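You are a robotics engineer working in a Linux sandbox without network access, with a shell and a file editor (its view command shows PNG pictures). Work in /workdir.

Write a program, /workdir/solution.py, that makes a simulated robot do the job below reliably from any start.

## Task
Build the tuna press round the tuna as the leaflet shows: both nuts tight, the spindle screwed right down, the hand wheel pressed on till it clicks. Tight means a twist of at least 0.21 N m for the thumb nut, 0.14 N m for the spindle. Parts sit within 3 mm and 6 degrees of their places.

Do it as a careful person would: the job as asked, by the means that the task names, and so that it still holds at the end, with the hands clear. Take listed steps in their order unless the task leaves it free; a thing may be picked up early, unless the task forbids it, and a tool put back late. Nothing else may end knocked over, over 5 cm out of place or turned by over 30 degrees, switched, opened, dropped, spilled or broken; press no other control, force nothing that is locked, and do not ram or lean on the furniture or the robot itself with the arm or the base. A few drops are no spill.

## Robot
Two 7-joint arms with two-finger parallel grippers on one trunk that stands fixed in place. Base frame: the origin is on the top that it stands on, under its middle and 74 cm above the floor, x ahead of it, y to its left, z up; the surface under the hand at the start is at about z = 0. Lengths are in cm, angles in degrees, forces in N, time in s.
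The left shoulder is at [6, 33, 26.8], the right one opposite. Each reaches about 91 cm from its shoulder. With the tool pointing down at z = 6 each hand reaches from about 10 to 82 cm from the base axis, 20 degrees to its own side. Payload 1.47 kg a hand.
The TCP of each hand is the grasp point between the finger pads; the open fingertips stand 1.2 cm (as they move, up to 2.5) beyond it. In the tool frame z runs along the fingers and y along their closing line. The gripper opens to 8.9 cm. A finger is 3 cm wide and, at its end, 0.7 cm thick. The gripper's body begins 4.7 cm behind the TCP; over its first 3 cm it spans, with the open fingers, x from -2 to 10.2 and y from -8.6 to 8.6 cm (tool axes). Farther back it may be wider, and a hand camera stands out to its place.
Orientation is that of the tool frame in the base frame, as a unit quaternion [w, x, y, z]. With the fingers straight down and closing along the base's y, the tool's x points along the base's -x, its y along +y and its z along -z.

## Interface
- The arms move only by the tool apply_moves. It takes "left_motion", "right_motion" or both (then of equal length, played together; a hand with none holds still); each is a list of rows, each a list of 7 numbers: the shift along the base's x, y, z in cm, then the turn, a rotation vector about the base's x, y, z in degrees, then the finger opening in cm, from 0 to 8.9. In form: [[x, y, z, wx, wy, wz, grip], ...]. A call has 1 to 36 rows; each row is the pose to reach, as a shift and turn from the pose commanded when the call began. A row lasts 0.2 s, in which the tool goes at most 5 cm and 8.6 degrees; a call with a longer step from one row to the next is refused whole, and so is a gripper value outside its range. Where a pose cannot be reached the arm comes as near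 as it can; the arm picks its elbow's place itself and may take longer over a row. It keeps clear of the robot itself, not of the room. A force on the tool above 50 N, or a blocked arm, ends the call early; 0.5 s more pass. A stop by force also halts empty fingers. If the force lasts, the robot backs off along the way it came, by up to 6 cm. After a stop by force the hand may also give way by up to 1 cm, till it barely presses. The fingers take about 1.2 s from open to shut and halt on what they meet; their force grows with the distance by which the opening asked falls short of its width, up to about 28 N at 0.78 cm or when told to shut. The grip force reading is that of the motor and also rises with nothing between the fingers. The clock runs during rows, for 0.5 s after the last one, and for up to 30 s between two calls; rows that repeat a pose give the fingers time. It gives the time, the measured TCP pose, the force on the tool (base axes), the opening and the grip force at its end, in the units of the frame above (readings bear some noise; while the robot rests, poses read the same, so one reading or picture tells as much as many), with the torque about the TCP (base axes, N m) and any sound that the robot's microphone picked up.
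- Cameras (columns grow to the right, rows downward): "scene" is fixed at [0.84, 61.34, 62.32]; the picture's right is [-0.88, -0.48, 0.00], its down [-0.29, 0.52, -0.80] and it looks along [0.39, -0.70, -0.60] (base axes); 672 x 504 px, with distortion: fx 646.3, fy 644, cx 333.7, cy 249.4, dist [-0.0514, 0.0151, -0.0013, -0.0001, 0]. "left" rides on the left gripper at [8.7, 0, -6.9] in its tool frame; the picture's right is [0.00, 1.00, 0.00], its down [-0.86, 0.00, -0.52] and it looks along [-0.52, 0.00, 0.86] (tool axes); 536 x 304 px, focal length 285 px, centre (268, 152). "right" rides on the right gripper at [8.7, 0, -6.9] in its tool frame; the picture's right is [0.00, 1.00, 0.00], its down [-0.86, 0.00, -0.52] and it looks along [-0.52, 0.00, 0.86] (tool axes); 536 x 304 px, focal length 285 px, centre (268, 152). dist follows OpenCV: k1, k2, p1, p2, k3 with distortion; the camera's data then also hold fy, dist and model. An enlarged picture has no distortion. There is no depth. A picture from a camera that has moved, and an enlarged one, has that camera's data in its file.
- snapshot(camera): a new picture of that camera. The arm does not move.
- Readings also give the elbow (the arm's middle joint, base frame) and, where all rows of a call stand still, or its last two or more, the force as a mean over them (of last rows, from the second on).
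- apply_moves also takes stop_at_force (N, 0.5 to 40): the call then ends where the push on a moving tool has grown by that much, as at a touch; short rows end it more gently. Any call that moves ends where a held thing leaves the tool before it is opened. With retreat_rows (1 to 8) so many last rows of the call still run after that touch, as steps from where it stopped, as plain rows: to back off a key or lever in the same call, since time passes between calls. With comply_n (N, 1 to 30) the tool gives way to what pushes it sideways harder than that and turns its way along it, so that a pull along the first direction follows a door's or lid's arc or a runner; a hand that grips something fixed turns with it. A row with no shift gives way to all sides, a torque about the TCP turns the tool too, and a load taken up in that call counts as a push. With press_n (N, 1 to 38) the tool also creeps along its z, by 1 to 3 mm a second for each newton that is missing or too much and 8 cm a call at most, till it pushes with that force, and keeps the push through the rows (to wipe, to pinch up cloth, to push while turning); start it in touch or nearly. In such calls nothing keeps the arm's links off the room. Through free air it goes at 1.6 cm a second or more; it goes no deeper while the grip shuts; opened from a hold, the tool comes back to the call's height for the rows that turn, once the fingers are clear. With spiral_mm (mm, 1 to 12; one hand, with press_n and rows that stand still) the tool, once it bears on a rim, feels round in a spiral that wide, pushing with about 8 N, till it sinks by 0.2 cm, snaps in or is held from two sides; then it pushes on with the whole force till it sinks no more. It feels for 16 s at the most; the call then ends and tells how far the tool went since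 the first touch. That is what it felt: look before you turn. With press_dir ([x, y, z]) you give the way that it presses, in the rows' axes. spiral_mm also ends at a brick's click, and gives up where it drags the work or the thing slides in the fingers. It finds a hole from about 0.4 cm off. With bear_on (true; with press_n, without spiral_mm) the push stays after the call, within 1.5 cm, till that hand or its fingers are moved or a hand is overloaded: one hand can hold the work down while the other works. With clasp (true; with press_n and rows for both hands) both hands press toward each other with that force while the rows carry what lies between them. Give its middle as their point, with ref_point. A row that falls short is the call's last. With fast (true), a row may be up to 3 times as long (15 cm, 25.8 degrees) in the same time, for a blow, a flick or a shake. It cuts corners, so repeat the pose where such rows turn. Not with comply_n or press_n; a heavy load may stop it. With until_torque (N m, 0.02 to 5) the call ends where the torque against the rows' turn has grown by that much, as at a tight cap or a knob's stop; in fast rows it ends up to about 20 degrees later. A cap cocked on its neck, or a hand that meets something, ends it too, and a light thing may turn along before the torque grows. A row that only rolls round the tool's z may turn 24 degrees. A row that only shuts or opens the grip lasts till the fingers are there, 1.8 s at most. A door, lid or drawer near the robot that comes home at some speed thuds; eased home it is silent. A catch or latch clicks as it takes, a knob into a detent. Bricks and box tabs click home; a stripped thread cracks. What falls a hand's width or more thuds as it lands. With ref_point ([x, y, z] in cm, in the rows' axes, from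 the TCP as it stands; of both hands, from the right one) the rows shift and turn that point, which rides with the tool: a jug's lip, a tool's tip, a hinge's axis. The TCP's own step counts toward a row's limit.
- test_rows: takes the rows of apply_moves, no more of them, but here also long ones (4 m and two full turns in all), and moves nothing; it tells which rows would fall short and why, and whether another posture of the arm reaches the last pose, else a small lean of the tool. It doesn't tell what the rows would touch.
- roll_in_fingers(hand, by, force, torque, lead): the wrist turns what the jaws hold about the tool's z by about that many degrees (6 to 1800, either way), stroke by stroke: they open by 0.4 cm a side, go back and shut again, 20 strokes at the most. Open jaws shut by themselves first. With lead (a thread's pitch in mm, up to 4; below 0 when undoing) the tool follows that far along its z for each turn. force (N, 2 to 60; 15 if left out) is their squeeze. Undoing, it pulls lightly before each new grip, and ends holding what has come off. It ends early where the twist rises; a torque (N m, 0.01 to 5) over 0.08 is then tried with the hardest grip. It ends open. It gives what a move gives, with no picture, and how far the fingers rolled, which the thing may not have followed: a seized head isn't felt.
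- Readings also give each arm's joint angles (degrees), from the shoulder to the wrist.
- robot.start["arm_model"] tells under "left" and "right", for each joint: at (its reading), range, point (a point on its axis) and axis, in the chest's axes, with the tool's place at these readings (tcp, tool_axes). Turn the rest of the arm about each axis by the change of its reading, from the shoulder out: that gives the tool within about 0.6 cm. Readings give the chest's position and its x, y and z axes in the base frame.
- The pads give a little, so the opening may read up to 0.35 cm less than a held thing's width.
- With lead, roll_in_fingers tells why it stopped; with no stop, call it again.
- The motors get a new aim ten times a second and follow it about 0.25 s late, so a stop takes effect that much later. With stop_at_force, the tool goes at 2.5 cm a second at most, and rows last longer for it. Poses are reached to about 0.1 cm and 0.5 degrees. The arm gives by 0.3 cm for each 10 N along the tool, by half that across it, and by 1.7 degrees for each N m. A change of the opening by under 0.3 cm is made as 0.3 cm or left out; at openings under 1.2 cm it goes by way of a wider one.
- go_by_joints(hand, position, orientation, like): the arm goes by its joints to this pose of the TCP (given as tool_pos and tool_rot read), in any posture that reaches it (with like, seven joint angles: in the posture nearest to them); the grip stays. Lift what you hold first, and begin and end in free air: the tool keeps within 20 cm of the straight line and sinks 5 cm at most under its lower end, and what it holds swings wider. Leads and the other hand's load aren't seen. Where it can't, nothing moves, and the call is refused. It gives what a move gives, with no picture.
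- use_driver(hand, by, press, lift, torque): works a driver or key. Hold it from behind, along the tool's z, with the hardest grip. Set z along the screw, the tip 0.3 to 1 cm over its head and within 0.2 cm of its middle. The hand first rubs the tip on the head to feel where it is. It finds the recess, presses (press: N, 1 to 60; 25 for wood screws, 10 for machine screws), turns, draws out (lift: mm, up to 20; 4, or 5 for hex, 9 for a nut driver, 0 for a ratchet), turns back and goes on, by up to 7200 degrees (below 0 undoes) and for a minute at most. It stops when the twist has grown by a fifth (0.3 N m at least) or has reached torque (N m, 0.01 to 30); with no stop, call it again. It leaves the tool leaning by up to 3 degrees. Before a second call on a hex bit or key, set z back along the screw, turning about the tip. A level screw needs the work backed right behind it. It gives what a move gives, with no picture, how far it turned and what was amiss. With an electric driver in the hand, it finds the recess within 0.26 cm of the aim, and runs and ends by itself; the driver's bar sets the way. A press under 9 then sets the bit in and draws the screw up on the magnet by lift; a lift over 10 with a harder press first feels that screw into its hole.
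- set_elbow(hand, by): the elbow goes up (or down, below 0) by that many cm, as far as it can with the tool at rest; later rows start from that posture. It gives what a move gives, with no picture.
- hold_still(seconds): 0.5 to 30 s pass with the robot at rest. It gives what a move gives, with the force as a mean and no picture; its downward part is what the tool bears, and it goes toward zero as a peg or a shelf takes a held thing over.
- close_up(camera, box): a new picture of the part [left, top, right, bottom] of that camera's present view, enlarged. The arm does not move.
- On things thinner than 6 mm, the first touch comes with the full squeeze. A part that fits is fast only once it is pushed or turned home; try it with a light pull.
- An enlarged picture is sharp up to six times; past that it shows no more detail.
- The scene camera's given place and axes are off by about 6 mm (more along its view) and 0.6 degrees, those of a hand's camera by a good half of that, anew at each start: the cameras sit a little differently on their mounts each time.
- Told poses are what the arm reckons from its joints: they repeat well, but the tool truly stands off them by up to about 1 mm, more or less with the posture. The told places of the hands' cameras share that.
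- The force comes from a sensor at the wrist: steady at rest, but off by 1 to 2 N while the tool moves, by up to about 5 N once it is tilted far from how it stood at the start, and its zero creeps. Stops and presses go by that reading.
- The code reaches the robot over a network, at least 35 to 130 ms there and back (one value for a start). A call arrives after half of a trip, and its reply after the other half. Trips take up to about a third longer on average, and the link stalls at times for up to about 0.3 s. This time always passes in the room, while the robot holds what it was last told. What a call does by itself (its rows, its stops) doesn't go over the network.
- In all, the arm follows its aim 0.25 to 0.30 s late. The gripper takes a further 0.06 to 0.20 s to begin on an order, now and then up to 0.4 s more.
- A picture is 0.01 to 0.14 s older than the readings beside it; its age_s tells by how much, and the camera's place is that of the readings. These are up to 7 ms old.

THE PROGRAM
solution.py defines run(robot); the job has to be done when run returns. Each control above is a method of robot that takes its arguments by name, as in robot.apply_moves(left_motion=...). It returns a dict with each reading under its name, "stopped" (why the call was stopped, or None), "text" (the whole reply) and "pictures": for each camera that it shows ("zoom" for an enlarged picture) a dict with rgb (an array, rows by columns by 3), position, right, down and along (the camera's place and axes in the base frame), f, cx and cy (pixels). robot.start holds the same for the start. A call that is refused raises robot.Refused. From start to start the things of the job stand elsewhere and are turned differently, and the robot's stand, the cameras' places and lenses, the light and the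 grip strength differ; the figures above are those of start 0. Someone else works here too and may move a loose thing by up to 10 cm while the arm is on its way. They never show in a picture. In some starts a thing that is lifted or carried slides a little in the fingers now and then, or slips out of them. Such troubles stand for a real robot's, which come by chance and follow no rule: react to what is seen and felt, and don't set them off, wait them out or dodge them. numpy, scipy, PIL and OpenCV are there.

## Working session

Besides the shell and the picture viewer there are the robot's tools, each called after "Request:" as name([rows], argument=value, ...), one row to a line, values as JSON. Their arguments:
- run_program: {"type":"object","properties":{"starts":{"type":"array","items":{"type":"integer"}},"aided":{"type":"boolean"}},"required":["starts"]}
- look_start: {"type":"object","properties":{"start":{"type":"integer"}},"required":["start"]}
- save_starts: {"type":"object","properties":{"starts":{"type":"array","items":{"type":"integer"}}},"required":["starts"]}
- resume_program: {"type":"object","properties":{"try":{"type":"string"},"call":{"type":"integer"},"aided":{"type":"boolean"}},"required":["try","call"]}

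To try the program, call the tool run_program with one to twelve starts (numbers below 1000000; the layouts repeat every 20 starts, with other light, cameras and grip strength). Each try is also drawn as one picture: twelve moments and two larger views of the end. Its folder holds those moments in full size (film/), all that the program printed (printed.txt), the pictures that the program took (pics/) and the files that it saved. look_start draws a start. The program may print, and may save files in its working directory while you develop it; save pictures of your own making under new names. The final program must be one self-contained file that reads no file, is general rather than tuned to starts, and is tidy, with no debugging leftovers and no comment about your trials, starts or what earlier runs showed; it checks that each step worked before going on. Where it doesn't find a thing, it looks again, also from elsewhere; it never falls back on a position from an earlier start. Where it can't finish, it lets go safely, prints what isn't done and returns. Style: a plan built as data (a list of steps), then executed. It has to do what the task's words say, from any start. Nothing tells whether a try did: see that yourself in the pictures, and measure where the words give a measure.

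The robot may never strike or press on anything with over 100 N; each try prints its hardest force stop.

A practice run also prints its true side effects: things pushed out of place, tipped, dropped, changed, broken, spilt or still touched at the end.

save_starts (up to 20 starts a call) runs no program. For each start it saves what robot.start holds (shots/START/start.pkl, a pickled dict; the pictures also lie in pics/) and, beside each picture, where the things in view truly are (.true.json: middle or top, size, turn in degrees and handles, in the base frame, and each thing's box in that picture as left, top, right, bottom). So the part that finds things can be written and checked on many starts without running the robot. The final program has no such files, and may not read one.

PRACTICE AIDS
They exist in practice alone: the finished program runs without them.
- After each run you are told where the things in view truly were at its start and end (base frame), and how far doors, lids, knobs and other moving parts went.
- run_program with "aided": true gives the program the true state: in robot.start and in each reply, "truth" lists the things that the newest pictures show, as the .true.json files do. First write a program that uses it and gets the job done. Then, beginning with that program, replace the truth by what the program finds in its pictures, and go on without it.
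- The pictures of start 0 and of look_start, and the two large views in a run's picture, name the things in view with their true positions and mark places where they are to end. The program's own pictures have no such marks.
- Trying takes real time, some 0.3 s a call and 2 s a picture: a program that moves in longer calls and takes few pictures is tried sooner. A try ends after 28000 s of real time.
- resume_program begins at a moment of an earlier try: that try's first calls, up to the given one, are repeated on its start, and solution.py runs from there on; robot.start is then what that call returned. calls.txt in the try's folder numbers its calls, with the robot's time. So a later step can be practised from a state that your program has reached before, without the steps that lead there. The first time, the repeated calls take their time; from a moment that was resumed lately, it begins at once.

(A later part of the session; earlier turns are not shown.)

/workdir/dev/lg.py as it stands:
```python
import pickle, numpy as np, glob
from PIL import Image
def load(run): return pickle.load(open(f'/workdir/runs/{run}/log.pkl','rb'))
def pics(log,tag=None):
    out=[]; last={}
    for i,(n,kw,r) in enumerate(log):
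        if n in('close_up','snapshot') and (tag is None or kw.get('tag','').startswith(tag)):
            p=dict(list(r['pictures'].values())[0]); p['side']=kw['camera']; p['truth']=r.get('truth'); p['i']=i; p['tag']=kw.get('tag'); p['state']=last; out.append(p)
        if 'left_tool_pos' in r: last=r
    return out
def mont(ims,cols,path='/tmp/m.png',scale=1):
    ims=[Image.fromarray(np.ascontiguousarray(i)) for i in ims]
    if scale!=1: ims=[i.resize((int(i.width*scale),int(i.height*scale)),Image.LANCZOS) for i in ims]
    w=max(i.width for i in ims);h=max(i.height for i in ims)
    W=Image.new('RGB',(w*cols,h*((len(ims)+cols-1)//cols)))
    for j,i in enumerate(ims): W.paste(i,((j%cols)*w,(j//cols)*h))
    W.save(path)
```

```bash
cd /workdir && cat src/c_vision.py src/d_arm.py
```

```text
# ---------------------------------------------------------------------------- seeing

def ramp(value, low, high):
    return np.clip((value - low) / (high - low), 0.0, 1.0)


def sample(image, uv):
    flat = uv.reshape(-1, 2).astype(np.float32)
    padded = np.resize(flat, (len(flat) // 1000 + 1, 1000, 2))
    values = cv2.remap(image, padded, None, cv2.INTER_LINEAR, borderMode=cv2.BORDER_CONSTANT)
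    return values.reshape(-1, *image.shape[2:])[:len(flat)].reshape(uv.shape[:-1] + image.shape[2:])


def grid(middle, reach, step):
    """Points on the table in a square round the middle."""
    ticks = np.arange(-reach, reach + step / 2, step)
    return np.stack(np.meshgrid(middle[0] + ticks, middle[1] + ticks, [0.0]), -1).reshape(-1, 3)


# How well a pixel fits each paint, from 0 to 1, given the logarithms of its red, green and blue.
PAINTS = {
    "blue": lambda r, g, b: ramp(b - r, 0.3, 0.5),
    "red": lambda r, g, b: ramp(r - g - 1.5 * np.maximum(g - b, 0), 0.25, 0.45),
    "brass": lambda r, g, b: np.maximum(ramp(g - b, 0.45, 0.75), ramp(g, 5.2, 5.4) * (0.4 + 0.6 * ramp(g - b, 0.1, 0.3))),
    "flesh": lambda r, g, b: ramp(r - b, 0.2, 0.35) * ramp(g - b, 0.6, 0.45) * ramp(r - g, 0.6, 0.45) * ramp(r, 4.2, 4.8),
    "white": lambda r, g, b: ramp(abs(r - b), 0.32, 0.16) * ramp(g, 4.5, 4.9),
    "black": lambda r, g, b: ramp(abs(r - b), 0.35, 0.15) * ramp(g, 5.25, 4.85),
    "metal": lambda r, g, b: 0.5 + 0.5 * ramp(abs(r - b), 0.32, 0.16),
    "light": lambda r, g, b: (g + b) / 2,
    "any": lambda r, g, b: np.ones_like(r),
}


class View:
    """A picture with its camera. mount corrects the told camera pose, tint the colour cast."""

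    def __init__(self, picture, mount, tint):
        self.image = np.asarray(picture["rgb"], np.float32) / np.float32(tint)
        self.size = np.array(self.image.shape[1::-1])
        self.f = picture["f"]
        self.centre = np.array([picture["cx"], picture["cy"]]) - 0.5
        self.told = Pose(np.array(picture["position"], float),
                         np.array([picture["right"], picture["down"], picture["along"]], float).T)
        self.smooth = cv2.GaussianBlur(self.image, (0, 0), 0.8)
        self.screens = []       # solids, with their pose, that may stand in front of what is sought
        self.by_colour = 1.0    # how much the paint counts beside the edges
        self.blank([])
        self.correct(mount)

    def correct(self, mount):
        self.camera = self.told @ Pose(mount[:3], turn(mount[3:]))

    def blank(self, known):
        """Leaves the known solids, each set with its pose, out of the search for other things."""
        self.unknown = np.ones(self.image.shape[:2], np.float32)
        for solids, where in known:
            for solid in solids:
                corners = np.int32(self.project(where.to_world(solid.skin(0.6))))
                cv2.fillConvexPoly(self.unknown, cv2.convexHull(corners), 0)
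        self.unknown = cv2.erode(self.unknown, np.ones((5, 5)))
        self.fields = {}

    def project(self, points):
        q = self.camera.to_local(points)
        return self.centre + self.f * q[..., :2] / np.maximum(q[..., 2:], 1.0)

    def shows(self, uv, border=3):
        inside = (uv > border) & (uv < self.size - 1 - border)
        return inside[..., 0] & inside[..., 1]

    def scale(self, point):
        """Pixels to the centimetre at that point."""
        return self.f / max(self.camera.to_local(point)[2], 1.0)

    def normals(self, points, tangents):
        along = unit(self.project(points + 0.01 * tangents) - self.project(points))
        return np.stack([along[..., 1], -along[..., 0]], -1)

    def grain(self, blur):
        """The direction of the edges, as a doubled angle, with a length of up to one."""
        blur = round(2 * max(blur, 1.0)) / 2
        if blur not in self.fields:
            image = np.log(cv2.GaussianBlur(self.image, (0, 0), 0.7 * blur) + 25)
            gx, gy = (cv2.Sobel(image, -1, *d) * blur / 8 for d in ((1, 0), (0, 1)))
            tensor = np.dstack([(gx * gx - gy * gy).mean(2), (2 * gx * gy).mean(2), (gx * gx + gy * gy).mean(2)])
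            tensor = cv2.GaussianBlur(tensor, (0, 0), 0.5 * blur)
            strength = np.sqrt(tensor[..., 2:])
            self.fields[blur] = tensor[..., :2] / (strength + 1e-4) / (strength + 0.035) * self.unknown[..., None]
        return self.fields[blur]

    def paint(self, name):
        if name not in self.fields:
            self.fields[name] = np.float32(PAINTS[name](*np.log(self.smooth + 6).transpose(2, 0, 1)) * self.unknown)
        return self.fields[name]

    def sees(self, part, pose, points):
        """Which of the part's points neither the part itself nor one of the screens hides."""
        seen = in_sight(part.solids, points, pose.to_local(self.camera.pos), min(part.span, 14))
        points = pose.to_world(points)
        for solids, where in self.screens:
            seen &= in_sight(solids, where.to_local(points), where.to_local(self.camera.pos), 14)
        return seen

    def outline(self, part, pose, striped=False):
        """The part's edges that show: points, tangents and weights, in the part's frame."""
        eye = pose.to_local(self.camera.pos)
        edges = [edge for solid in part.solids for edge in solid.edges(eye)]
        edges += [stripe for solid in part.solids if striped for stripe in solid.stripes(eye)]
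        points, tangents = (np.vstack([edge[k] for edge in edges]) for k in (0, 1))
        weights = np.concatenate([np.full(len(edge[0]), edge[2]) for edge in edges])
        seen = self.sees(part, pose, points)
        return points[seen], tangents[seen], weights[seen]

    def read_off(self, image, points, shifts):
        """The image's values at the points under each of the shifts, and which are in the frame. The others read 0."""
        q = np.float32(self.camera.to_local(points)).T[:, None] + np.float32(shifts @ self.camera.rot).T[:, :, None]
        zoom = np.float32(self.f) / np.maximum(q[2], 1)
        u, v = (q[k] * zoom + np.float32(self.centre[k]) for k in (0, 1))
        width, height = self.size.tolist()
        shown = (u > 1) & (v > 1) & (u < width - 2) & (v < height - 2)
        return cv2.remap(image, np.where(shown, u, np.float32(-9)), v, cv2.INTER_LINEAR), shown

    def likeness(self, part, pose, shifts, blur):
        """For each shift of the pose: how like the part the picture is, and the share that it shows."""
        polished = isinstance(part.solids[0], Polished) and max(pose.lean, angle_between(pose.axis, self.camera.pos - pose.pos)) > 50
        if polished and blur > 0.12:
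            return self.glint(part, pose, shifts)
        points, tangents, weights = self.outline(part, pose, polished)
        if not len(points):
            return np.zeros((2, len(shifts)))
        points = pose.to_world(points)
        nx, ny = self.normals(points, tangents @ pose.rot.T).T
        doubled = np.float32(np.column_stack([nx * nx - ny * ny, 2 * nx * ny]) * weights[:, None])
        grain, shown = self.read_off(self.grain(blur * self.scale(points.mean(0))), points, shifts)
        share = shown @ np.float32(weights)
        score = np.maximum(grain.reshape(len(shifts), -1) @ doubled.ravel(), 0) / (share + 1e-6)
        skin = part.skin[distance(part.solids, part.skin + 0.1 * pose.rot[2]) > 0.03]
        skin = skin[::len(skin) // 60 + 1]
        skin = skin[self.sees(part, pose, skin)]
        if len(skin) and self.by_colour:
            fitting, shown = self.read_off(self.paint(part.paint), pose.to_world(skin), shifts)
            score *= 1 - self.by_colour * (1 - (fitting.sum(1) + 0.7) / (shown.sum(1) + 1))
        if polished:
            score += 0.5 * self.glint(part, pose, shifts)[0]
        return np.array([score, share / weights.sum()])

    def glint(self, part, pose, shifts):
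        """A likeness that needs no sharp edges: a polished part on its side shines where it faces the camera."""
        eye = unit(pose.to_local(self.camera.pos) - part.middle)
        facing = unit(eye * [1, 1, 0])
        z, w = np.stack(np.meshgrid(spread(-0.7, part.height + 0.7, 0.25), spread(-1.6, 1.6, 0.25))).reshape(2, -1)
        radius = np.max([s.outer * (s.z0 <= z) * (z < s.z1) for s in part.solids], axis=0)
        bulge = np.sqrt(np.maximum(radius ** 2 - w ** 2, 0))
        points = z[:, None] * UP + w[:, None] * np.cross(UP, facing) + bulge[:, None] * facing
        shine = (bulge / (radius + 1e-6)) ** 6
        light, shown = self.read_off(self.paint("light"), pose.to_world(points), shifts)
        light = np.clip(light - np.median(light, axis=1, keepdims=True), 0, 0.7)
        score = light @ np.float32(unit(shine - shine.mean())) / np.sqrt(len(z) * (light.var(1) + 0.004))
        return np.array([np.maximum(score, 0) ** 2 * min(1.25 * (1 - eye[2] ** 2), 1) ** 2, shown.all(1)])

    def promise(self, part, places):
        """A quick guess whether the part could lie at each of the places: edges and paint are near."""
        size = int(part.radius * self.scale(self.camera.pos * [1, 1, 0]) / 2) * 4 + 1
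        edgy = cv2.dilate(np.linalg.norm(self.grain(1.5), axis=2), np.ones((size + 4, size + 4)))
        painted = cv2.dilate(cv2.blur(self.paint(part.paint), (size // 2, size // 2)), np.ones((size, size)))
        uv = self.project(places)
        return (sample(edgy, uv) > 0.4) & (sample(painted, uv) > 0.4)

    def scan(self, part, rot, places, step):
        """The likeness for the part, turned by rot, with its middle at each of many places."""
        result = np.zeros((2, len(places)))
        near = np.flatnonzero(self.shows(self.project(places), -10))
        tiles = np.floor(places[near, :2] / (60 * step)) @ [1, 1000]
        for tile in np.unique(tiles):
            chosen = near[tiles == tile]
            middle = places[chosen].mean(0)
            result[:, chosen] = self.likeness(part, Pose(middle - rot @ part.middle, rot), places[chosen] - middle, 0.6 * step)
        return result

    def trace(self, points, tangents, reach):
        """Looks across each edge point for the picture's own edge: its place, normal and strength."""
        uv, n = self.project(points), self.normals(points, tangents)
        s = np.arange(-reach - 1.0, reach + 1.01, 0.5)
        across = uv[:, None] + s[:, None] * n[:, None]
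        along = (n @ [[0, 1], [-1, 0]])[:, None]
        profile = np.mean([sample(self.smooth, across + k * along) for k in (-1.5, 0, 1.5)], axis=0)
        slope = np.linalg.norm(profile[:, 2:] - profile[:, :-2], axis=2)
        before, here, after = slope[:, :-2], slope[:, 1:-1], slope[:, 2:]
        peaks = here * (here >= before) * (here > after)
        i, k = np.arange(len(uv)), np.argmax(peaks * np.exp(-(s[2:-2] / reach) ** 2), axis=1)
        a, b, c = before[i, k], here[i, k], after[i, k]
        offset = s[2:-2][k] + 0.25 * (a - c) / np.minimum(a - 2 * b + c, -1e-3) * (peaks[i, k] > 0)
        return uv + offset[:, None] * n, n, ramp(peaks[i, k], 2.0, 12.0) * self.shows(uv, reach + 3)


def pooled(results):
    """One score from the likeness and the share shown in each of several views."""
    scores, shares = np.moveaxis(np.array(results), 1, 0)
    return np.sum(scores * shares, axis=0) / np.maximum(shares.sum(0), 0.8)


def best_match(views, part, poses, shifts, blur):
    """The best score among the poses with each of the shifts, and the pose that has it."""
    scores = np.array([pooled([view.likeness(part, pose, shifts, blur) for view in views]) for pose in poses])
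    i, k = np.unravel_index(np.argmax(scores), scores.shape)
    return scores[i, k], poses[i].shifted(shifts[k])


def score_at(views, part, pose):
    return best_match(views, part, [pose], np.zeros((1, 3)), 0.08)[0]


def fit(views, part, pose_of, count, reaches=(0.25, 0.15, 0.1), prior=0.05):
    """Finds the count parameters of pose_of that lay the part's edges on those in the views."""
    x = np.zeros(count)
    for reach in reaches:
        pose, found = pose_of(x), []
        for view in views:
            points, tangents, weights = view.outline(part, pose)
            scale = view.scale(pose.to_world(part.middle))
            uv, n, strength = view.trace(pose.to_world(points), tangents @ pose.rot.T, max(2.0, reach * scale))
            found.append((view, points, uv, n / scale / (0.4 * reach), weights * strength))

        def misfit(x):
            pose, terms = pose_of(x), [prior * x]
            for view, points, uv, n, weights in found:
                errors = np.sum((view.project(pose.to_world(points)) - uv) * n, axis=1)
                terms.append(np.sign(errors) * np.sqrt(weights * np.log1p(errors ** 2)))
            return np.concatenate(terms)

        x = least_squares(misfit, x, max_nfev=20, xtol=1e-4).x
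    return x


# ---------------------------------------------------------------------------- the arms

WIDE_OPEN = 8.9
CAMERA = Pose(np.array([8.7, 0.0, -6.9]), turn([0, -31.1, 0]) @ turn([0, 0, 90]))
FRAME, FOCAL = np.array([536, 304]), 285.0
BODY = (Box((-2.6, -5.2, -8), (2.6, 5.2, -4.7)), Box((-3.8, -5.2, -16), (3.8, 5.2, -8)),
        Box((-6.1, -2, -12.2), (-3.8, 2, -8.2)), Box((3.8, -1, -13), (8, 1, -8.5)),
        Box((7, -1.8, -10), (10.6, 1.8, -6.2)), Tube(5.5, -28, -16))


def fingertips(opening):
    """How far the fingertips stand beyond the TCP; they swing on links 5.5 cm long."""
    return np.sqrt(5.5 ** 2 - (opening / 2 - 0.9) ** 2) - 3.0


def fingers(opening):
    """The fingers with their links, as boxes in the tool frame."""
    tip, inner = fingertips(opening), opening / 2
    sections = ((1.55, 0.85, 0, 4.2), (1.25, 1.6, 0.9, 4.2), (1.5, 2.2, 3.8, 5), (1.5, 3.6, 4.9, 6), (1.5, 5.2, 5.8, 9))
    return tuple(Box((-x, min(side * inner, side * (inner + thick)), tip - end), (x, max(side * inner, side * (inner + thick)), tip - begin))
                 for x, thick, begin, end in sections for side in (-1, 1))


@lru_cache(maxsize=None)
def hand_skin(opening):
    return np.vstack([box.skin(0.4 if k < 4 else 0.9) for k, box in enumerate(fingers(opening))] + [s.skin(1.2) for s in BODY])


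class Slipped(Trouble):
    """The held part has left the fingers."""


class Refused(Trouble):
    """The robot finds no way to a pose."""


class Arm:
    """One arm with its hand and camera: what it last read, and the moves that it can make."""

    def __init__(self, robot, side):
        self.robot, self.side = robot, side
        start = robot.start
        chest = Pose(np.array(start["chest position"]), np.array(start["chest axes"]).T)
        model = start["arm_model"][side]
        self.zero, self.limits = np.array(model["at"]), np.array(model["range"])
        self.pivots = chest.to_world(model["point"])
        self.axes = unit(model["axis"]) @ chest.rot.T
        self.tool = chest @ Pose(np.array(model["tcp"]), turn(rotvec(np.array(model["tool_axes"]).T)))
        self.read(start)
        self.aim, self.grip = self.pose, WIDE_OPEN
        self.mount, self.tint = np.zeros(6), np.ones(3)
        self.press = None       # the press's frame as this arm reckons it
        self.load = None        # the thing in the fingers
        self.held = None        # its pose in the tool frame
        self.width = 0.0        # its width between the fingers
        self.parked = False
        self.yaws = (-135, 45) if side == "left" else (135, -45)    # these fit between the rods

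    def read(self, reply):
        w, x, y, z = reply[f"{self.side}_tool_rot"]
        self.pose = Pose(np.array(reply[f"{self.side}_tool_pos"]), Rotation.from_quat([x, y, z, w]).as_matrix())
        self.joints = np.array(reply[f"{self.side}_joint angles"])
        self.force = np.array(reply[f"{self.side}_ft_force"])
        self.torque = np.array(reply[f"{self.side}_wrist_torque"])
        self.opening = reply[f"{self.side}_opening"]
        self.stopped = reply.get("stopped") or ""
        return reply

    def chain(self, joints):
        """The tool's pose at these joint angles, and the pivots and axes of the joints."""
        frame, pivots, axes = Pose(np.zeros(3)), [], []
        for pivot, axis, rot in zip(self.pivots, self.axes, turn(self.axes * (joints - self.zero)[:, None])):
            pivots.append(frame.to_world(pivot))
            axes.append(frame.rot @ axis)
            frame = frame @ Pose(pivot - rot @ pivot, rot)
        return frame @ self.tool, np.array(pivots), np.array(axes)

    def posture(self, pose):
        """Joint angles for the pose with the elbow straight above the arm's line, or None."""
        sense = np.sign(self.axes[0][2])
        azimuth = bearing(pose.pos - 20 * pose.axis - self.pivots[0])
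        upright = swing(pose.axis, -UP) @ pose.rot
        joints = np.array([azimuth * sense, -10, 0, 115, 0, 75, wrap((azimuth - bearing(upright[:, 0])) * sense)])
        free = [0, 1, 3, 4, 5, 6]
        for _ in range(40):
            tool, pivots, axes = self.chain(joints)
            error = np.r_[pose.pos - tool.pos, 20 * np.radians(rotvec(pose.rot @ tool.rot.T))]
            if np.linalg.norm(error) < 0.02:
                inside = np.all((joints > self.limits[:, 0] + 5) & (joints < self.limits[:, 1] - 5))
                return joints if inside and joints[3] > 24 and joints[5] > 12 else None
            jacobian = np.hstack([np.cross(axes, tool.pos - pivots), 20 * axes])[free].T
            change = np.degrees(np.linalg.solve(jacobian.T @ jacobian + np.eye(6), jacobian.T @ error))
            joints[free] += change * min(1.0, 20 / np.abs(change).max())
        return None

    def forearm(self, joints):
        """Points on the middle line of the forearm."""
        pivots = self.chain(joints)[1]
        return np.linspace(pivots[3], pivots[5], 8)

    def shape(self):
        """Points on the hand and on what it holds, in the tool frame."""
        hand = hand_skin(round(self.opening, 1))
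        return np.vstack([hand, self.held.to_world(self.load.part.skin)]) if self.load else hand

    def swing_to(self, pose, halvings=2):
        """Goes to the pose by the joints, which also brings the elbow in; a long way in stages."""
        joints = self.posture(pose)
        if joints is None:
            raise Refused(f"the {self.side} hand does not reach {pose.pos.round(1)}")
        x, y, z, w = Rotation.from_matrix(pose.rot).as_quat().tolist()
        self.parked = False
        try:
            reply = self.read(self.robot.go_by_joints(hand=self.side, position=pose.pos.tolist(),
                                                      orientation=[w, x, y, z], like=joints.tolist()))
        except self.robot.Refused as refusal:
            note('refused', refusal, self.joints.round(), joints.round())
            if not halvings:
                raise Refused(f"the {self.side} arm cannot go there: {refusal}") from None
            self.swing_to(self.chain((self.joints + joints) / 2)[0], halvings - 1)
            return self.swing_to(pose, halvings - 1)
        self.aim = self.pose if reply["stopped"] else pose
        return self.must_pass(reply)

    def move(self, pose=None, grip=None, step=4.0, rest=0, **options):
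        """Goes straight to the pose, step cm a row, and stays there for rest more rows."""
        pose = pose or self.aim
        self.grip = self.grip if grip is None else float(np.clip(grip, 0, WIDE_OPEN))
        self.parked = False
        for _ in range(8):
            way = np.r_[pose.pos - self.aim.pos, rotvec(pose.rot @ self.aim.rot.T)]
            count = int(max(1, np.ceil(np.linalg.norm(way[:3]) / step), np.ceil(np.linalg.norm(way[3:]) / 8)))
            shares = np.arange(1, min(count, 36 - rest) + 1) / count
            rows = [[*(way * share).tolist(), self.grip] for share in np.r_[shares, [shares[-1]] * rest]]
            reply = self.read(self.robot.apply_moves(**{f"{self.side}_motion": rows}, **options))
            stopped, share = self.stopped, shares[-1]
            if "row's line" in stopped:
                share = (self.pose.pos - self.aim.pos) @ way[:3] / max(way[:3] @ way[:3], 1e-6)
            self.aim = Pose(self.aim.pos + share * way[:3], turn(share * way[3:]) @ self.aim.rot)
            if stopped and "row's line" not in stopped:
                self.aim = self.pose
            self.must_hold(reply)
            if "left the tool" not in stopped and (stopped or share == 1):
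                break
        return reply

    def go(self, pose=None, **options):
        """A move that is to meet nothing."""
        self.must_pass(self.move(pose, **options))

    def feel_to(self, pose, step, force):
        """Goes slowly to the pose, or till it touches something. True if it got there."""
        free = self.force
        for _ in range(4):
            if not self.move(pose, step=step, stop_at_force=force)["stopped"]:
                return True
            onward = np.clip(pose.pos - self.aim.pos, -0.1, 0.1)
            self.move(self.aim.shifted(onward), rest=2)
            if np.linalg.norm(self.force - free) > 1.5:
                break
        return np.linalg.norm(pose.pos - self.pose.pos) < 0.2

    def must_hold(self, reply):
        if self.load and ("left the tool" in self.stopped or self.opening < self.width - 0.9):
            raise Slipped(f"the {self.load.part.name} slipped out of the fingers")

    def must_pass(self, reply):
        self.must_hold(reply)
        if reply["stopped"]:
            raise Trouble(f"the {self.side} hand was stopped: {reply['stopped']}")

    def wait(self):
        self.must_hold(self.read(self.robot.hold_still(seconds=0.5)))

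    def view(self, box):
        """A picture of that part of the camera's frame, once the arm has come to rest."""
        self.wait()
        picture = self.robot.close_up(camera=self.side, box=[int(v) for v in box])["pictures"]["zoom"]
        view = View(picture, self.mount, self.tint)
        view.screens = [(fingers(min(self.opening, WIDE_OPEN)), self.pose)]
        return view

    def view_of(self, points, margin):
        """A close-up that holds the points, with margin cm round them."""
        q = (self.pose @ CAMERA).to_local(points)
        uv = FRAME / 2 + FOCAL * q[:, :2] / q[:, 2:]
        size = FRAME * np.clip(np.max((np.ptp(uv, axis=0) + 2 * margin * FOCAL / q[:, 2].mean()) / FRAME), 0.2, 1)
        corner = np.clip((uv.min(0) + uv.max(0) - size) / 2, 0, FRAME - size)
        return self.view([*corner, *(corner + size)])
```

```bash
cd /workdir && cat src/e_bench.py src/f_grips.py; cat dev/logger.py dev/dropper.py dev/build.sh
```

```text
# ---------------------------------------------------------------------------- what is where
ELBOW = 15.5        # from the middle of an elbow to a wall, with a margin


@dataclass(eq=False)
class Thing:
    part: Part
    pose: Pose = None       # None while it is not known
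    seat: Pose = None       # where it sits in the press's frame, once it is built in
    fallen: bool = False    # it may lie in any way
    doubts: list = field(default_factory=list)  # poses at which it was seen, but could not be had
    trail: list = field(default_factory=list)   # places near which it is likely to be, if it is lost

    @property
    def middle(self):
        return self.pose.to_world(self.part.middle)

    def doubt(self):
        """Gives up the pose, so that the thing is looked for anew, and less readily seen there."""
        self.doubts.append(self.pose)
        self.pose = None


def low_point(part, rot):
    """How far the part reaches below its middle when it is turned by rot."""
    lean = np.radians(angle_between(rot[:, 2], UP))
    if lean < 0.01 or part is BRIDGE:
        return part.height / 2
    return max(s.outer * np.sin(lean) + (part.height / 2 - z) * np.cos(lean) for s in part.solids for z in (s.z0, s.z1))


class Bench:
    """The press, its board and the loose things round it."""

    def __init__(self, press, arms):
        self.press = press
        self.posts = tuple(Tube(10.5, 0, 36, x=arm.pivots[0][0], y=arm.pivots[0][1]) for arm in arms)
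        self.leaflet = press @ LEAFLET_STAND
        self.things = []

    def off(self, box, places):
        """How far the places lie outside the outline of a box of the press's frame."""
        return box.distance(self.press.to_local(places) * [1, 1, 0] + box.high[2] * UP - 1e-3 * UP)

    def ground(self, places):
        return np.select([self.off(PLINTH, places) <= 0, self.off(BOARD, places) <= 0], [PLINTH_TOP, BOARD_TOP], 0.0)

    def others(self, skip=None):
        return [thing for thing in self.things if thing.pose and thing is not skip]

    def screens(self, thing):
        """What may hide the thing from a camera."""
        near = [other for other in self.others(thing) if np.linalg.norm(other.middle - thing.middle) < 16]
        return [(RODS + PRESS.solids[:1], self.press)] + [(other.part.solids, other.pose) for other in near]

    def clearance(self, points, skip=None, posts=True):
        """For each point, the distance (up to 8) to anything but the flat tops and the thing to skip."""
        fixed = [((*PRESS.solids, CUP, *PINS, *BRIDGE_RESTS, *WALLS), self.press), (LEAFLET.solids, self.leaflet),
                 (self.posts if posts else (), at(0, 0, 0))]
        middle = (points.min(0) + points.max(0)) / 2
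        reach = np.linalg.norm(points.max(0) - middle) + 8
        least = np.full(len(points), 8.0)
        for solids, where in fixed + [(thing.part.solids, thing.pose) for thing in self.others(skip)]:
            near = [solid for solid in solids if solid.distance(where.to_local(middle)) < reach]
            if near:
                least = np.minimum(least, distance(near, where.to_local(points)))
        return least

    def headroom(self, points):
        """How far the points are from the table and from the board, taken a little larger."""
        board = Box(np.add(BOARD.low, [-0.25, -0.25, 0]), np.add(BOARD.high, [0.25, 0.25, 0]))
        return distance((TABLE, board), self.press.to_local(points)).min()

    def elbow_room(self, arm, joints):
        """By how much the elbow is farther from the walls than it needs to be. Tightly folded, it may swing out."""
        return distance(WALLS, self.press.to_local(arm.forearm(joints)[0])) - ELBOW - max(joints[3] - 165, 0) / 3

    def free_spots(self, thing):
        """A few roomy places on the board, not far from the thing."""
        places = grid(self.press.pos, 36, 2.0) + BOARD_TOP * UP
        inside = [self.off(BOARD, places + 5 * heading(side)) <= 0 for side in range(0, 360, 90)]
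        places = places[np.all(inside, axis=0)]
        merit = self.clearance(places + UP, thing) - 0.08 * np.linalg.norm(places - thing.middle, axis=1)
        merit -= np.maximum(20 - distance(self.posts, places + UP), 0)
        spots = []
        for _ in range(3):
            spots.append(places[np.argmax(merit)])
            merit[np.linalg.norm(places - spots[-1], axis=1) < 8] = -np.inf
        return spots

    def attitudes(self, part, places, fallen):
        """The ways in which the part may rest: how likely, a rotation, and where its middle can then be."""
        ground, off_board = self.ground(places), self.off(BOARD, places)
        if part is BRIDGE:
            on_rests = np.linalg.norm(places - self.press.to_world([16.5, -25.5, 0]), axis=1) < 2
            ground = np.where(on_rests, BRIDGE_REST_TOP, ground)
        spins = np.arange(0, part.repeat, 6 if fallen or part is not BRIDGE else 180) if part.repeat else [0]
        rots = [(1.0, self.press.rot @ turn((90 + spin) * UP)) for spin in spins]
        if part is SPINDLE or fallen and part.waist:
            yaws = range(0, 180, 6) if part is SPACER else range(0, 360, 20)
            rots += [(1.0 if part.height > 2 * part.radius else 0.8, turn(part.side * heading(yaw))) for yaw in yaws]
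        if part is NUT or fallen and part.mark:
            rots += [(0.85, turn([180, 0, 0]) @ turn(spin * UP)) for spin in spins]
        for odds, rot in rots:
            yield odds, rot, places + (ground + low_point(part, rot))[:, None] * UP
        if part is SLEEVE or fallen and part.radius > 2:
            for side in range(0, 360, 90):
                out = self.press.rot @ heading(side)
                beside = (off_board > 0) & (self.off(BOARD, places - 4 * out) <= 0)
                for lean in (15, 22):
                    rot = turn(lean * np.cross(UP, out))
                    yield 1.0, rot, places[beside] + low_point(part, rot) * UP

    def sighting(self, thing, views):
        """The best score and pose for the thing in the views, where nothing else is known to be."""
        part, fallen = thing.part, thing.fallen
        known = [(LEAFLET.solids, self.leaflet), (RODS, self.press)] + [(other.part.solids, other.pose) for other in self.others(thing)]
        for view in views:
            view.blank(known + view.screens)
        places = grid(self.press.pos, 60, 0.25)
        middles = places + (self.ground(places) + min(part.height, 4 * part.radius) / 2)[:, None] * UP
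        places = places[np.any([view.promise(part, middles) for view in views], axis=0)]
        behind = self.leaflet.to_local(places + part.height / 2 * UP)
        free = (behind[:, 2] > 1) | (np.abs(behind[:, 1]) > 21 + part.height / 2)
        free &= distance(self.posts, places + UP) > 0
        free &= (self.off(PLINTH, places) > part.radius / 2) | fallen & (self.off(PLINTH, places) <= 0)
        free &= (part in (SPINDLE, NUT)) | (np.linalg.norm(self.press.to_local(places) - [CUP.x, CUP.y, 0], axis=1) > CUP.outer)
        best = 0.0, None
        for odds, rot, middles in self.attitudes(part, places[free], fallen):
            if len(middles):
                scores = odds * pooled([view.scan(part, rot, middles, 0.25) for view in views])
                if thing.trail:
                    scores *= 1 - 0.3 * ramp(np.linalg.norm(middles[:, None, :2] - np.array(thing.trail)[:, :2], axis=2).min(1), 14, 24)
                for doubt in thing.doubts:
                    if angle_between(doubt.axis, rot[:, 2]) < 45:
                        scores *= np.where(np.linalg.norm(middles - doubt.to_world(part.middle), axis=1) < 1.5, 0.7, 1.0)
                if scores.max() > best[0]:
                    best = scores.max(), Pose(middles[np.argmax(scores)] - rot @ part.middle, rot)
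        return best

    def update(self, views, least=0.85):
        """Checks the loose things against the views, and looks for those that are not where they were."""
        unsure = []
        for thing in self.things:
            if thing.seat is None:
                score = best_match(views, thing.part, [thing.pose], grid([0, 0], 0.4, 0.2), 0.15)[0] if thing.pose else 0.0
                if score < 1.2 * thing.part.clear:
                    unsure.append((thing, thing.pose if score > 0.6 * thing.part.clear else None, score))
                    thing.pose = None
        for thing, former, former_score in unsure:
            score, pose = self.sighting(thing, views)
            note('spot', thing.part.name, score, pose and pose.to_world(thing.part.middle), pose and pose.lean, former_score)
            thing.pose = pose if score > max(least * thing.part.clear, 1.5 * former_score) else former

    def place_leaflet(self, views):
        shifts = np.arange(-10, 10.1, 0.25)[:, None] * self.press.rot[:, 1]
        self.leaflet = best_match(views, LEAFLET, [self.press @ LEAFLET_STAND], shifts, 0.2)[1]


# ---------------------------------------------------------------------------- choosing a grip

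LEANING = 5.0       # a thing that leans by more than this is first set down flat
TOPPLED = 35.0      # and one that leans by more than this has to be turned upright
FOREARM = 6.5       # radius


@dataclass(frozen=True)
class Hold:
    tool: Pose          # in the frame of the part
    width: float
    margin: float       # by how much the fingers are wider as they come
    tilt: float = 0.0
    penalty: float = 0.0


@dataclass(frozen=True)
class Grip:
    arm: Arm
    hold: Hold
    turned: np.ndarray  # about how the tool is turned where it lets go
    spot: np.ndarray    # where it sets the part down


def holds_from_above(thing, tilts=(0, 12, -12, 24, -24, 33, -33)):
    """Holds for a part that stands on its foot, or on its head."""
    part, flipped = thing.part, thing.pose.lean > 90
    stance = Pose(part.height * UP, turn([180, 0, 0])) if flipped else at(0, 0, 0)
    spins = (0, 180) if part is BRIDGE else np.arange(22.5, 360, 45 if part is WHEEL else 15)
    for tilt, spin in product(tilts, spins):
        rot = pointing_down(spin, tilt)
        contact = ((0.2 if flipped else part.tips) + 0.6 + np.sin(np.radians(abs(tilt)))) * UP
        tool = Pose(contact - (fingertips(part.width) - 0.6) * rot[:, 2], rot)
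        yield Hold(stance @ tool, part.width, 2.4, tilt, abs(tilt) / 12)


def slanted_holds(thing):
    """Holds for a quarter turn, with the part's waist near the tips and more or less near a corner."""
    part, pose, holds = thing.part, thing.pose, []
    width = max(part.width, 2 * part.radius)
    on_pad = ((0.5, 0.75), (0.9, 0.6), (1.2, 0.3), (-0.6, 0.6), (-1.1, 0.6), (-1.2, 0.3))
    for (k, tilt), (aside, deep) in product(enumerate((50, 58, 42, -35, -42)), on_pad):
        for yaw in range(0, 360, 30) if pose.lean > 150 else [bearing(-tilt * pose.axis)]:
            rot = pointing_down(yaw, tilt)
            tool = Pose(pose.to_world(part.waist * UP) - rot @ [-aside * np.sign(tilt), 0, fingertips(width) - deep], rot)
            holds.append(Hold(pose.inverse() @ tool, width, 1.6, tilt, 0.3 * k + abs(aside) - deep + 0.25))
    return sorted(holds, key=lambda hold: hold.penalty)


def level_holds(thing):
    """Holds for moving a lying part as it is: across it at several places, or by its ends."""
    part, pose = thing.part, thing.pose
    places = [(part.height / 2, aside, part.height, 90) for aside in (0, 1, -1) if part.height < 7]
    for z in np.arange(0.25, part.height + 0.8, 1.05):
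        widest = max((s for s in part.solids if s.z0 - 1.8 < z < s.z1 + 1.8), key=lambda s: s.outer)
        if min(widest.z1, z + 1.5) - max(widest.z0, z - 1.5) > 0.65:
            places.append((z, 0, 2 * widest.outer, 0))
    holds = []
    for (z, aside, width, across), back, margin, tilt in product(places, (0, 180), (1.6, 0.9), (0, 18, -18)):
        rot = pointing_down(bearing(pose.axis) + across + back, tilt)
        tool = Pose(pose.to_world(z * UP) + rot @ [aside, 0, 0.7 - fingertips(width)], rot)
        penalty = 0.15 * abs(z - part.height / 2) + across / 300 + abs(aside) / 2 + 1.6 - margin + abs(tilt) / 15
        holds.append(Hold(pose.inverse() @ tool, width, margin, tilt, penalty))
    return sorted(holds, key=lambda hold: hold.penalty)


def setting_down(part, held, turned, spot):
    """The tool's pose, turned about so, that rests the held part on the spot; squarely, if it is nearly square."""
    axis = turned @ held.axis
    squared = axis * ([1, 1, 0] if abs(axis[2]) < 0.7 else UP)
    if angle_between(axis, squared) < 25:
        turned = swing(axis, squared) @ turned
    return rested(part, turned @ held.rot, spot) @ held.inverse()


def rested(part, rot, spot):
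    """The pose of a part that is turned by rot and rests with its waist over the spot."""
    return Pose(spot - part.waist * rot[:, 2] * [1, 1, 0] + (low_point(part, rot) - part.height / 2 * rot[2, 2]) * UP, rot)


class Planner:
    """Chooses an arm and a hold with which a thing can be both taken and set down."""

    def __init__(self, bench, arms):
        self.bench, self.arms = bench, arms
        self.failed = []    # grips to avoid from now on

    def room(self, pose, hold, margin, skip, back):
        """How clear the hand stays on its way along back to the pose."""
        hand = pose.to_world(hand_skin(round(min(hold.width + margin, WIDE_OPEN), 1)))
        if min(self.bench.headroom(hand), self.bench.headroom(pose.to_world(hand_skin(hold.width)))) < 0.12:
            return -1.0
        return min(self.bench.clearance(hand + far * back, skip).min() for far in (0, 3, 7))

    def reach(self, arm, pose, back=0.0):
        """The joint angles for the pose, if the arm is free there, above it, and back along the tool."""
        for shift in (12 * UP, -back * pose.axis, 0)[::1 if back else 2]:
            joints = arm.posture(pose.shifted(shift))
            if joints is None or self.bench.elbow_room(arm, joints) < 0:
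                return None
        return joints if self.bench.clearance(arm.forearm(joints), posts=False).min() > FOREARM + 1 else None

    def takers(self, thing, hold, skip):
        """The arms that can take the thing with this hold, each with its joint angles and the cost."""
        take = thing.pose @ hold.tool
        room = self.room(take, hold, hold.margin, skip, -take.axis)
        for arm in self.arms if room > 0.1 else ():
            joints = self.reach(arm, take, 9.0 if hold.tilt else 0.0)
            if joints is not None:
                cost = hold.penalty + max(1.5 - room, 2.6 - 4 * room, 0) + 0.012 * abs(joints[3] - 135) + 0.001 * abs(joints[6])
                cost += sum(grip.arm is arm and angle_between(grip.hold.tool.rot[:, 0], hold.tool.rot[:, 0]) < 40 for grip in self.failed)
                yield arm, joints, cost

    def choose(self, thing, holds, puts, skip):
        """The best grip, or None. puts(arm, hold) lists the ways to set down: cost, turn and spot."""
        best, least = None, np.inf
        for hold in holds:
            if hold.penalty + 0.6 > least:
                break
            for arm, joints, cost in self.takers(thing, hold, skip):
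                for extra, turned, spot in puts(arm, hold):
                    put = setting_down(thing.part, hold.tool.inverse(), turned, spot)
                    there = self.reach(arm, put) if cost + extra + 0.1 < least else None
                    if there is not None:
                        total = cost + extra + 0.003 * abs(there[3] - 135) + 0.001 * np.abs(there - joints)[4:].sum()
                        room_there = self.room(put, hold, 1.0, skip, UP) if total < least else -1.0
                        total += max(1.5 - 3 * room_there, 0)
                        if room_there > 0.1 and total < least:
                            best, least = Grip(arm, hold, turned, spot), total
        return best

    def for_building_in(self, thing, seat, screwed):
        def puts(arm, hold):
            yaws = (90, -90) if thing.part is BRIDGE else (*arm.yaws, *np.add(arm.yaws, 90))
            return [(0.4 * (k > 1), arm.press.rot @ pointing_down(yaw, hold.tilt), arm.press.to_world(seat)) for k, yaw in enumerate(yaws)]

        holds = holds_from_above(thing, (0,)) if screwed else holds_from_above(thing)
        return self.choose(thing, holds, puts, thing)

    def for_shifting(self, thing):
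        """Takes a standing thing to a free spot."""
        def puts(arm, hold):
            return [(0.0, pointing_down(yaw, hold.tilt), spot) for spot in spots for yaw in (0, 90, -90)]

        spots = self.bench.free_spots(thing)
        return self.choose(thing, holds_from_above(thing), puts, thing)

    def for_turning(self, thing, skip):
        """A quarter turn toward upright. The spindle goes into its holder, which also serves as a stand."""
        def puts(arm, hold):
            tilt = hold.tilt - 90 * np.sign(hold.tilt)
            return [(cost, pointing_down(yaw, tilt), spot) for cost, spot in spots for yaw in range(0, 360, 30)]

        holder = self.bench.press.to_world([CUP.x, CUP.y, CUP.z1])
        spots = [(0.0, spot) for spot in self.bench.free_spots(skip)[:2]]
        if thing.part is SPINDLE:
            spots = [(0.0, holder - (CUP.z1 - CUP.z0) * UP)]
        elif thing.part is NUT and self.bench.clearance(holder[None] + 2 * UP, skip)[0] > 2:
            spots = [(0.0, holder)]
        return self.choose(thing, slanted_holds(thing), puts, skip)

    def for_freeing(self, thing):
        """Takes a toppled thing to where there is room to turn it."""
        if thing.pose.lean > 150:
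            return self.for_shifting(thing)
        holds = [hold for hold in level_holds(thing) if any(self.takers(thing, hold, thing))]
        for spot, by in product(self.bench.free_spots(thing) if holds else [], (0, 45, -45, 90, -90, 135, -135, 180)):
            rot = turn(by * UP) @ thing.pose.rot
            if self.for_turning(Thing(thing.part, rested(thing.part, rot, spot)), thing):
                grip = self.choose(thing, holds, lambda arm, hold: [(0.0, rot @ hold.tool.rot, spot)], thing)
                if grip:
                    return grip
        return None


_LOG = []; _SEEN = set()
def note(*a, view=None, show=None, loud=False):
    def f(x):
        if isinstance(x, np.ndarray): return '[' + ' '.join(f'{v:.2f}' for v in x.ravel()) + ']'
        if isinstance(x, (float, np.floating)): return f'{x:.2f}'
        return (str(x)[:22] if str(x).startswith('stopped in') else str(x))
    line = f'{len(_LOG) - 1:4d} ' + ' '.join(f(x) for x in a)
    if view is not None:
        im = np.clip(view.image, 0, 255).astype(np.uint8).copy()
        if show:
            p, t, w = view.outline(*show)
            for (u, v), k in zip(view.project(show[1].to_world(p)), w):
                if abs(u) < 5000 and abs(v) < 5000: cv2.circle(im, (int(round(u)), int(round(v))), 1, (0, 255, 0) if k >= .9 else (255, 0, 255), -1)
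        cv2.imwrite(f'v{len(_LOG) - 1:04d}.jpg', im[..., ::-1])
    open('dbg.txt', 'a').write(line + '\n')
    if loud: print(line[:200])


class _Log:
    """dev only: records every call"""
    def __init__(s, robot):
        import pickle
        s._r = robot; s.Refused = robot.Refused; s.log = _LOG; s.start = robot.start
        if 'arm_model' not in s.start:
            st = dict(robot.hold_still(seconds=0.5)); st['arm_model'] = pickle.load(open('/workdir/shots/0/start.pkl', 'rb'))['arm_model']; s.start = st
        s.log.append(('start', {}, s.start)); s.tag = ''
    def __getattr__(s, name):
        f = getattr(s._r, name)
        def call(**kw):
            r = f(**kw)
            s.log.append((name, dict(kw, tag=s.tag), r))
            odd = [l[:120] for l in r.get('text', '').split('\n') if any(w in l for w in ('leant', 'hardest', 'blocked', 'heard', 'short', 'overload')) and l not in _SEEN]
            _SEEN.update(l for l in odd if 'hardest' in l)
            if odd and name != 'test_rows': note('  !!', name, odd, loud=any('leant' in l or 'hardest' in l for l in odd))
            return r
        return call
    def save(s):
        import pickle
        pickle.dump(s.log, open('log.pkl', 'wb'))
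_run = run
def run(robot):
    import time
    t = time.time(); lg = _Log(robot)
    try: _run(lg)
    finally: lg.save(); print('real s', round(time.time() - t), 'calls', len(lg.log))


# dev only: drops parts on purpose in mid carry, to practise the recovery
DROP_ODDS = {DISH: .1, BLOCK: .4, TUNA: .25, SLEEVE: .4, PLUNGER: .6, SPACER: .3, BRIDGE: .1, NUT: .35, SPINDLE: .3, WHEEL: .9}
_lower = Job.lower; _dropped = set(); _rng = []
def _dropping(self, grip, meets=0.0, soft=False):
    arm = grip.arm; thing = arm.load
    if not _rng: _rng.append(np.random.default_rng(int(np.sum(self.robot.start['pictures']['scene']['rgb'], dtype=np.int64))))
    rng = _rng[0]
    if id(thing) not in _dropped:
        _dropped.add(id(thing))
        if rng.random() < DROP_ODDS[thing.part]:
            shape = arm.shape()
            for _ in range(30):
                tilt = rng.uniform(-10, 10) if thing.part in (DISH, BRIDGE) else rng.uniform(-30, 75) if thing.part is not WHEEL else rng.uniform(55, 80)
                a = Pose(arm.aim.pos, arm.aim.rot @ turn([0, tilt - grip.hold.tilt, 0]))
                a = a.shifted((rng.uniform(12.5, 15) - a.to_world(shape)[:, 2].min()) * UP)
                b = a.shifted(unit((grip.spot - a.pos) * [1, 1, 0]) * rng.uniform(1, 8))
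                if all(self.planner.reach(arm, p) is not None and self.bench.clearance(p.to_world(shape), thing).min() > 1.5 for p in (a, b)):
                    self.travel(arm, a)
                    note('DROP', thing.part.name, tilt, loud=False)
                    arm.load = None
                    arm.move(b, grip=arm.width + 2.5, step=2.0, rest=2)
                    arm.load = thing
                    raise Slipped(f'DROP {thing.part.name}')
    return _lower(self, grip, meets, soft)
Job.lower = _dropping
#!/bin/bash
# build.sh [extra dev files...]
cd /workdir; cat src/*.py "$@" > solution.py; python3 -m py_compile solution.py
```

```bash
cd /workdir && ls runs | tail -15; awk '$1>=305' runs/022_start65/dbg.txt | grep -v '  lower\|  over' | head -80
```

```text
021_start49
021_start51
021_start52
021_start54
021_start55
022_start60
022_start61
022_start62
022_start63
022_start64
022_start65
022_start68
022_start70
022_start73
022_start76
 307 look bridge 0.61 [26.01 2.04 14.40] 0.00 89.59
 307 SEAT bridge [-0.02 0.06 13.50]
 307 fetch thumb nut right tilt 0 width 3.00 yaw 7.65 to [0.11 7.99 15.45]
 312 mark 0.14
 312 look thumb nut 0.71 [30.60 -30.72 1.95] 0.00 90.15
 316 gripped 3.00 [0.40 0.20 0.30] [0.04 0.04 -0.01]
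 319 DROP thumb nut -4.72
 320   !! apply_moves ['heard: thud']
 320 TROUBLE DROP thumb nut
 347 spot thumb nut 0.67 [25.72 -29.51 1.95] 0.00 0.00
 347 fetch thumb nut left tilt 0 width 3.00 yaw -82.35 to [-0.00 8.00 15.45]
 353 mark 0.61
 353 look thumb nut 0.63 [25.66 -29.54 1.95] 180.00 -90.00
 353 fetch thumb nut left tilt 0 width 3.00 yaw -67.65 to [14.04 13.96 1.20]
 359 mark 0.62
 359 look thumb nut 0.61 [25.66 -29.56 1.95] 180.00 -90.00
 363 gripped 2.95 [0.00 0.10 0.20] [0.02 0.00 0.00]
 373 fetch thumb nut left tilt 0 width 3.00 yaw -0.00 to [14.04 13.96 1.20]
 379 mark 0.61
 379 look thumb nut 0.61 [39.96 15.93 1.95] 180.00 67.50
 383 gripped 2.95 [0.00 0.30 0.20] [0.02 -0.01 -0.01]
 393 fetch thumb nut left tilt 0 width 3.00 yaw -0.00 to [14.04 13.96 1.20]
 399 mark 0.62
 399 look thumb nut 0.61 [40.01 15.96 1.95] 180.00 67.50
 403 gripped 2.95 [-0.10 0.10 0.10] [-0.02 -0.01 0.02]
 413 fetch thumb nut left tilt 0 width 3.00 yaw -0.00 to [14.04 13.96 1.20]
 419 mark 0.62
 419 look thumb nut 0.61 [39.96 15.96 1.95] 180.00 67.50
 423 gripped 2.95 [-0.10 -0.10 0.20] [0.00 -0.00 -0.01]
 433 fetch thumb nut left tilt 0 width 3.00 yaw -0.00 to [14.04 13.96 1.20]
 439 mark 0.63
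 439 look thumb nut 0.61 [39.98 15.99 1.95] 180.00 67.50
 443 gripped 2.95 [-0.20 0.00 0.30] [0.03 0.00 0.00]
 453 fetch thumb nut left tilt 0 width 3.00 yaw -0.00 to [14.04 13.96 1.20]
 459 mark 0.62
 459 look thumb nut 0.60 [39.97 15.97 1.95] 180.00 67.50
 463 gripped 2.95 [-0.10 0.20 0.40] [0.02 -0.04 0.02]
 473 fetch thumb nut left tilt 0 width 3.00 yaw -0.00 to [14.04 13.96 1.20]
 479 mark 0.63
 479 look thumb nut 0.60 [39.98 15.98 1.95] 180.00 67.50
 483 gripped 2.95 [-0.10 0.10 0.40] [0.03 -0.00 0.03]
 493 fetch thumb nut left tilt 0 width 3.00 yaw -0.00 to [14.04 13.96 1.20]
 499 mark 0.62
 499 look thumb nut 0.61 [40.02 16.00 1.95] 180.00 67.50
 503 gripped 2.93 [-0.30 0.30 0.50] [-0.04 -0.03 0.05]
 513 fetch thumb nut left tilt 0 width 3.00 yaw -0.00 to [14.04 13.96 1.20]
 519 mark 0.64
 519 look thumb nut 0.61 [40.00 16.00 1.95] 180.00 67.50
 523 gripped 2.93 [-0.40 0.00 0.20] [-0.01 -0.01 0.00]
 533 fetch thumb nut left tilt 0 width 3.00 yaw -0.00 to [14.04 13.96 1.20]
 539 mark 0.63
 539 look thumb nut 0.61 [40.03 15.91 1.95] 180.00 67.50
 543 gripped 2.93 [-0.40 0.20 0.10] [0.00 0.00 0.02]
 553 fetch thumb nut left tilt 0 width 3.00 yaw -0.00 to [14.04 13.96 1.20]
 559 mark 0.64
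 559 look thumb nut 0.61 [39.98 15.97 1.95] 180.00 67.50
 563 gripped 2.93 [-0.30 0.00 0.00] [0.05 -0.02 0.01]
 573 fetch thumb nut left tilt 0 width 3.00 yaw -0.00 to [14.04 13.96 1.20]
 579 mark 0.63
 579 look thumb nut 0.60 [39.97 15.96 1.95] 180.00 67.50
 583 gripped 2.93 [-0.20 0.20 0.20] [-0.00 -0.00 -0.01]
 593 fetch thumb nut left tilt 0 width 3.00 yaw -0.00 to [14.04 13.96 1.20]
 599 mark 0.61
 599 look thumb nut 0.60 [40.03 15.97 1.95] 180.00 67.50
 603 gripped 2.93 [-0.20 0.00 0.00] [-0.05 -0.03 0.06]
 613 fetch thumb nut left tilt 0 width 3.00 yaw -0.00 to [14.04 13.96 1.20]
 619 mark 0.62
 619 look thumb nut 0.60 [39.95 15.94 1.95] 180.00 67.50
 623 gripped 2.93 [-0.40 -0.10 0.00] [0.00 -0.02 0.01]
 633 fetch thumb nut left tilt 0 width 3.00 yaw -0.00 to [14.04 13.96 1.20]
 639 mark 0.63
 639 look thumb nut 0.61 [39.95 15.93 1.95] 180.00 67.50
 643 gripped 2.93 [-0.20 0.00 0.20] [0.01 -0.04 0.06]
 653 fetch thumb nut left tilt 0 width 3.00 yaw -0.00 to [14.04 13.96 1.20]
 659 mark 0.62
 659 look thumb nut 0.61 [40.04 15.94 1.95] 180.00 67.50
 663 gripped 2.93 [-0.30 0.40 0.10] [-0.04 0.00 0.05]
 673 fetch thumb nut left tilt 0 width 3.00 yaw -0.00 to [14.04 13.96 1.20]
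 679 mark 0.61
 679 look thumb nut 0.60 [39.97 15.95 1.95] 180.00 67.50
```

```bash
cd /workdir && awk '$1>=215' runs/022_start73/dbg.txt | grep -v '  lower\|  over' | cut -c1-200| head -80; cat dev/mv.py
```

```text
 225 look tuna 0.49 [26.17 1.81 8.20] 0.00 7.45
 225 SEAT tuna [0.14 -0.15 6.70]
 225 fetch sleeve left tilt 0 width 6.10 yaw 112.45 to [0.00 -0.01 4.60]
 231 look sleeve 0.68 [49.41 29.04 3.17] 0.00 89.95
 235 gripped 6.09 [0.20 0.40 0.60] [0.08 0.00 0.07]
 237   !! apply_moves ['heard: thud']
 237 TROUBLE the sleeve slipped out of the fingers
 262 spot sleeve 0.38 [15.03 6.21 3.05] 90.00 0.00
 262 fetch sleeve right tilt 0 width 6.10 yaw 170.00 to [9.98 18.01 1.20]
 267 look sleeve 0.12 [15.33 6.11 3.05] 90.00 -26.00
 267 TROUBLE the sleeve is not where it was
 293 spot sleeve 0.39 [15.03 5.46 3.05] 90.00 0.00
 293 fetch sleeve right tilt 50 width 6.10 yaw -10.00 to [9.98 18.01 1.20]
 294 refused it found no way there; nothing moved [28.00 -32.00 -1.00 128.00 -20.00 94.00 117.00] [113.00 14.00 0.00 122.00 -41.00 81.00 143.00]
 295 refused it found no way there; nothing moved [70.00 -9.00 -1.00 125.00 -30.00 87.00 130.00] [113.00 14.00 0.00 122.00 -41.00 81.00 143.00]
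 296 refused it found no way there; nothing moved [80.00 2.00 12.00 123.00 -36.00 84.00 137.00] [113.00 14.00 0.00 122.00 -41.00 81.00 143.00]
 296 TROUBLE the right arm cannot go there: it found no way there; nothing moved
 296 fetch sleeve left tilt 50 width 6.10 yaw -10.00 to [9.98 18.01 1.20]
 298 refused it found no way there; nothing moved [-12.00 -32.00 -1.00 125.00 -0.00 88.00 -13.00] [128.00 -18.00 0.00 158.00 -44.00 75.00 144.00]
 299 refused it found no way there; nothing moved [55.00 -26.00 2.00 142.00 -22.00 81.00 64.00] [128.00 -18.00 0.00 158.00 -44.00 75.00 144.00]
 300 refused it found no way there; nothing moved [89.00 -22.00 3.00 150.00 -32.00 77.00 103.00] [128.00 -18.00 0.00 158.00 -44.00 75.00 144.00]
 300 TROUBLE the left arm cannot go there: it found no way there; nothing moved
 300 fetch sleeve right tilt -35 width 6.10 yaw 170.00 to [9.98 18.01 1.20]
 302 refused it found no way there; nothing moved [-12.00 -19.00 -1.00 101.00 -0.00 98.00 -13.00] [102.00 2.00 0.00 131.00 -36.00 66.00 -47.00]
 303 refused it found no way there; nothing moved [43.00 -8.00 1.00 116.00 -18.00 82.00 -30.00] [102.00 2.00 0.00 131.00 -36.00 66.00 -47.00]
 304 refused it found no way there; nothing moved [70.00 -3.00 4.00 124.00 -27.00 74.00 -39.00] [102.00 2.00 0.00 131.00 -36.00 66.00 -47.00]
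 304 TROUBLE the right arm cannot go there: it found no way there; nothing moved
 304 fetch sleeve right tilt 50 width 6.10 yaw -10.00 to [9.98 18.01 1.20]
 305 refused it found no way there; nothing moved [69.00 -3.00 4.00 124.00 -26.00 74.00 -39.00] [113.00 14.00 0.00 122.00 -41.00 81.00 143.00]
 306 refused it found no way there; nothing moved [90.00 5.00 4.00 123.00 -34.00 78.00 52.00] [113.00 14.00 0.00 122.00 -41.00 81.00 143.00]
 306 refused it found no way there; nothing moved [90.00 5.00 4.00 123.00 -34.00 78.00 52.00] [103.00 10.00 0.00 122.00 -37.00 79.00 98.00]
 306 TROUBLE the right arm cannot go there: it found no way there; nothing moved
 306 fetch sleeve left tilt -35 width 6.10 yaw 170.00 to [9.98 18.01 1.20]
 312 look sleeve 0.03 [13.83 5.36 3.05] 90.00 -166.00
 312 TROUBLE the sleeve is not where it was
 338 spot sleeve 0.36 [15.03 6.96 3.05] 90.00 0.00
 338 fetch sleeve left tilt -35 width 6.10 yaw 170.00 to [9.98 18.01 1.20]
 344 look sleeve 0.03 [13.83 8.06 3.05] 90.00 -166.00
 344 TROUBLE the sleeve is not where it was
 369 spot sleeve 0.36 [15.03 -4.29 3.05] 90.00 0.00
 369 fetch sleeve left tilt 0 width 6.10 yaw 10.00 to [14.01 -5.99 1.20]
 375 look sleeve 0.31 [15.16 -5.53 3.05] 90.00 1.45
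 375 fetch sleeve left tilt 0 width 6.10 yaw -178.55 to [14.01 -7.99 1.20]
 381 look sleeve 0.09 [15.76 -6.73 3.05] 90.00 9.45
 381 TROUBLE the sleeve is not where it was
 407 spot sleeve 0.36 [15.03 4.71 3.05] 90.00 0.00
import sys; sys.path.insert(0,'/workdir/dev')
from lg import *
# mv.py cols RUN:call ...
ims=[]
for a in sys.argv[2:]:
    r,cs=a.split(':')
    for c in cs.split(','): ims.append(np.array(Image.open(f'/workdir/runs/{r}/v{int(c):04d}.jpg')))
mont(ims,int(sys.argv[1]))
```

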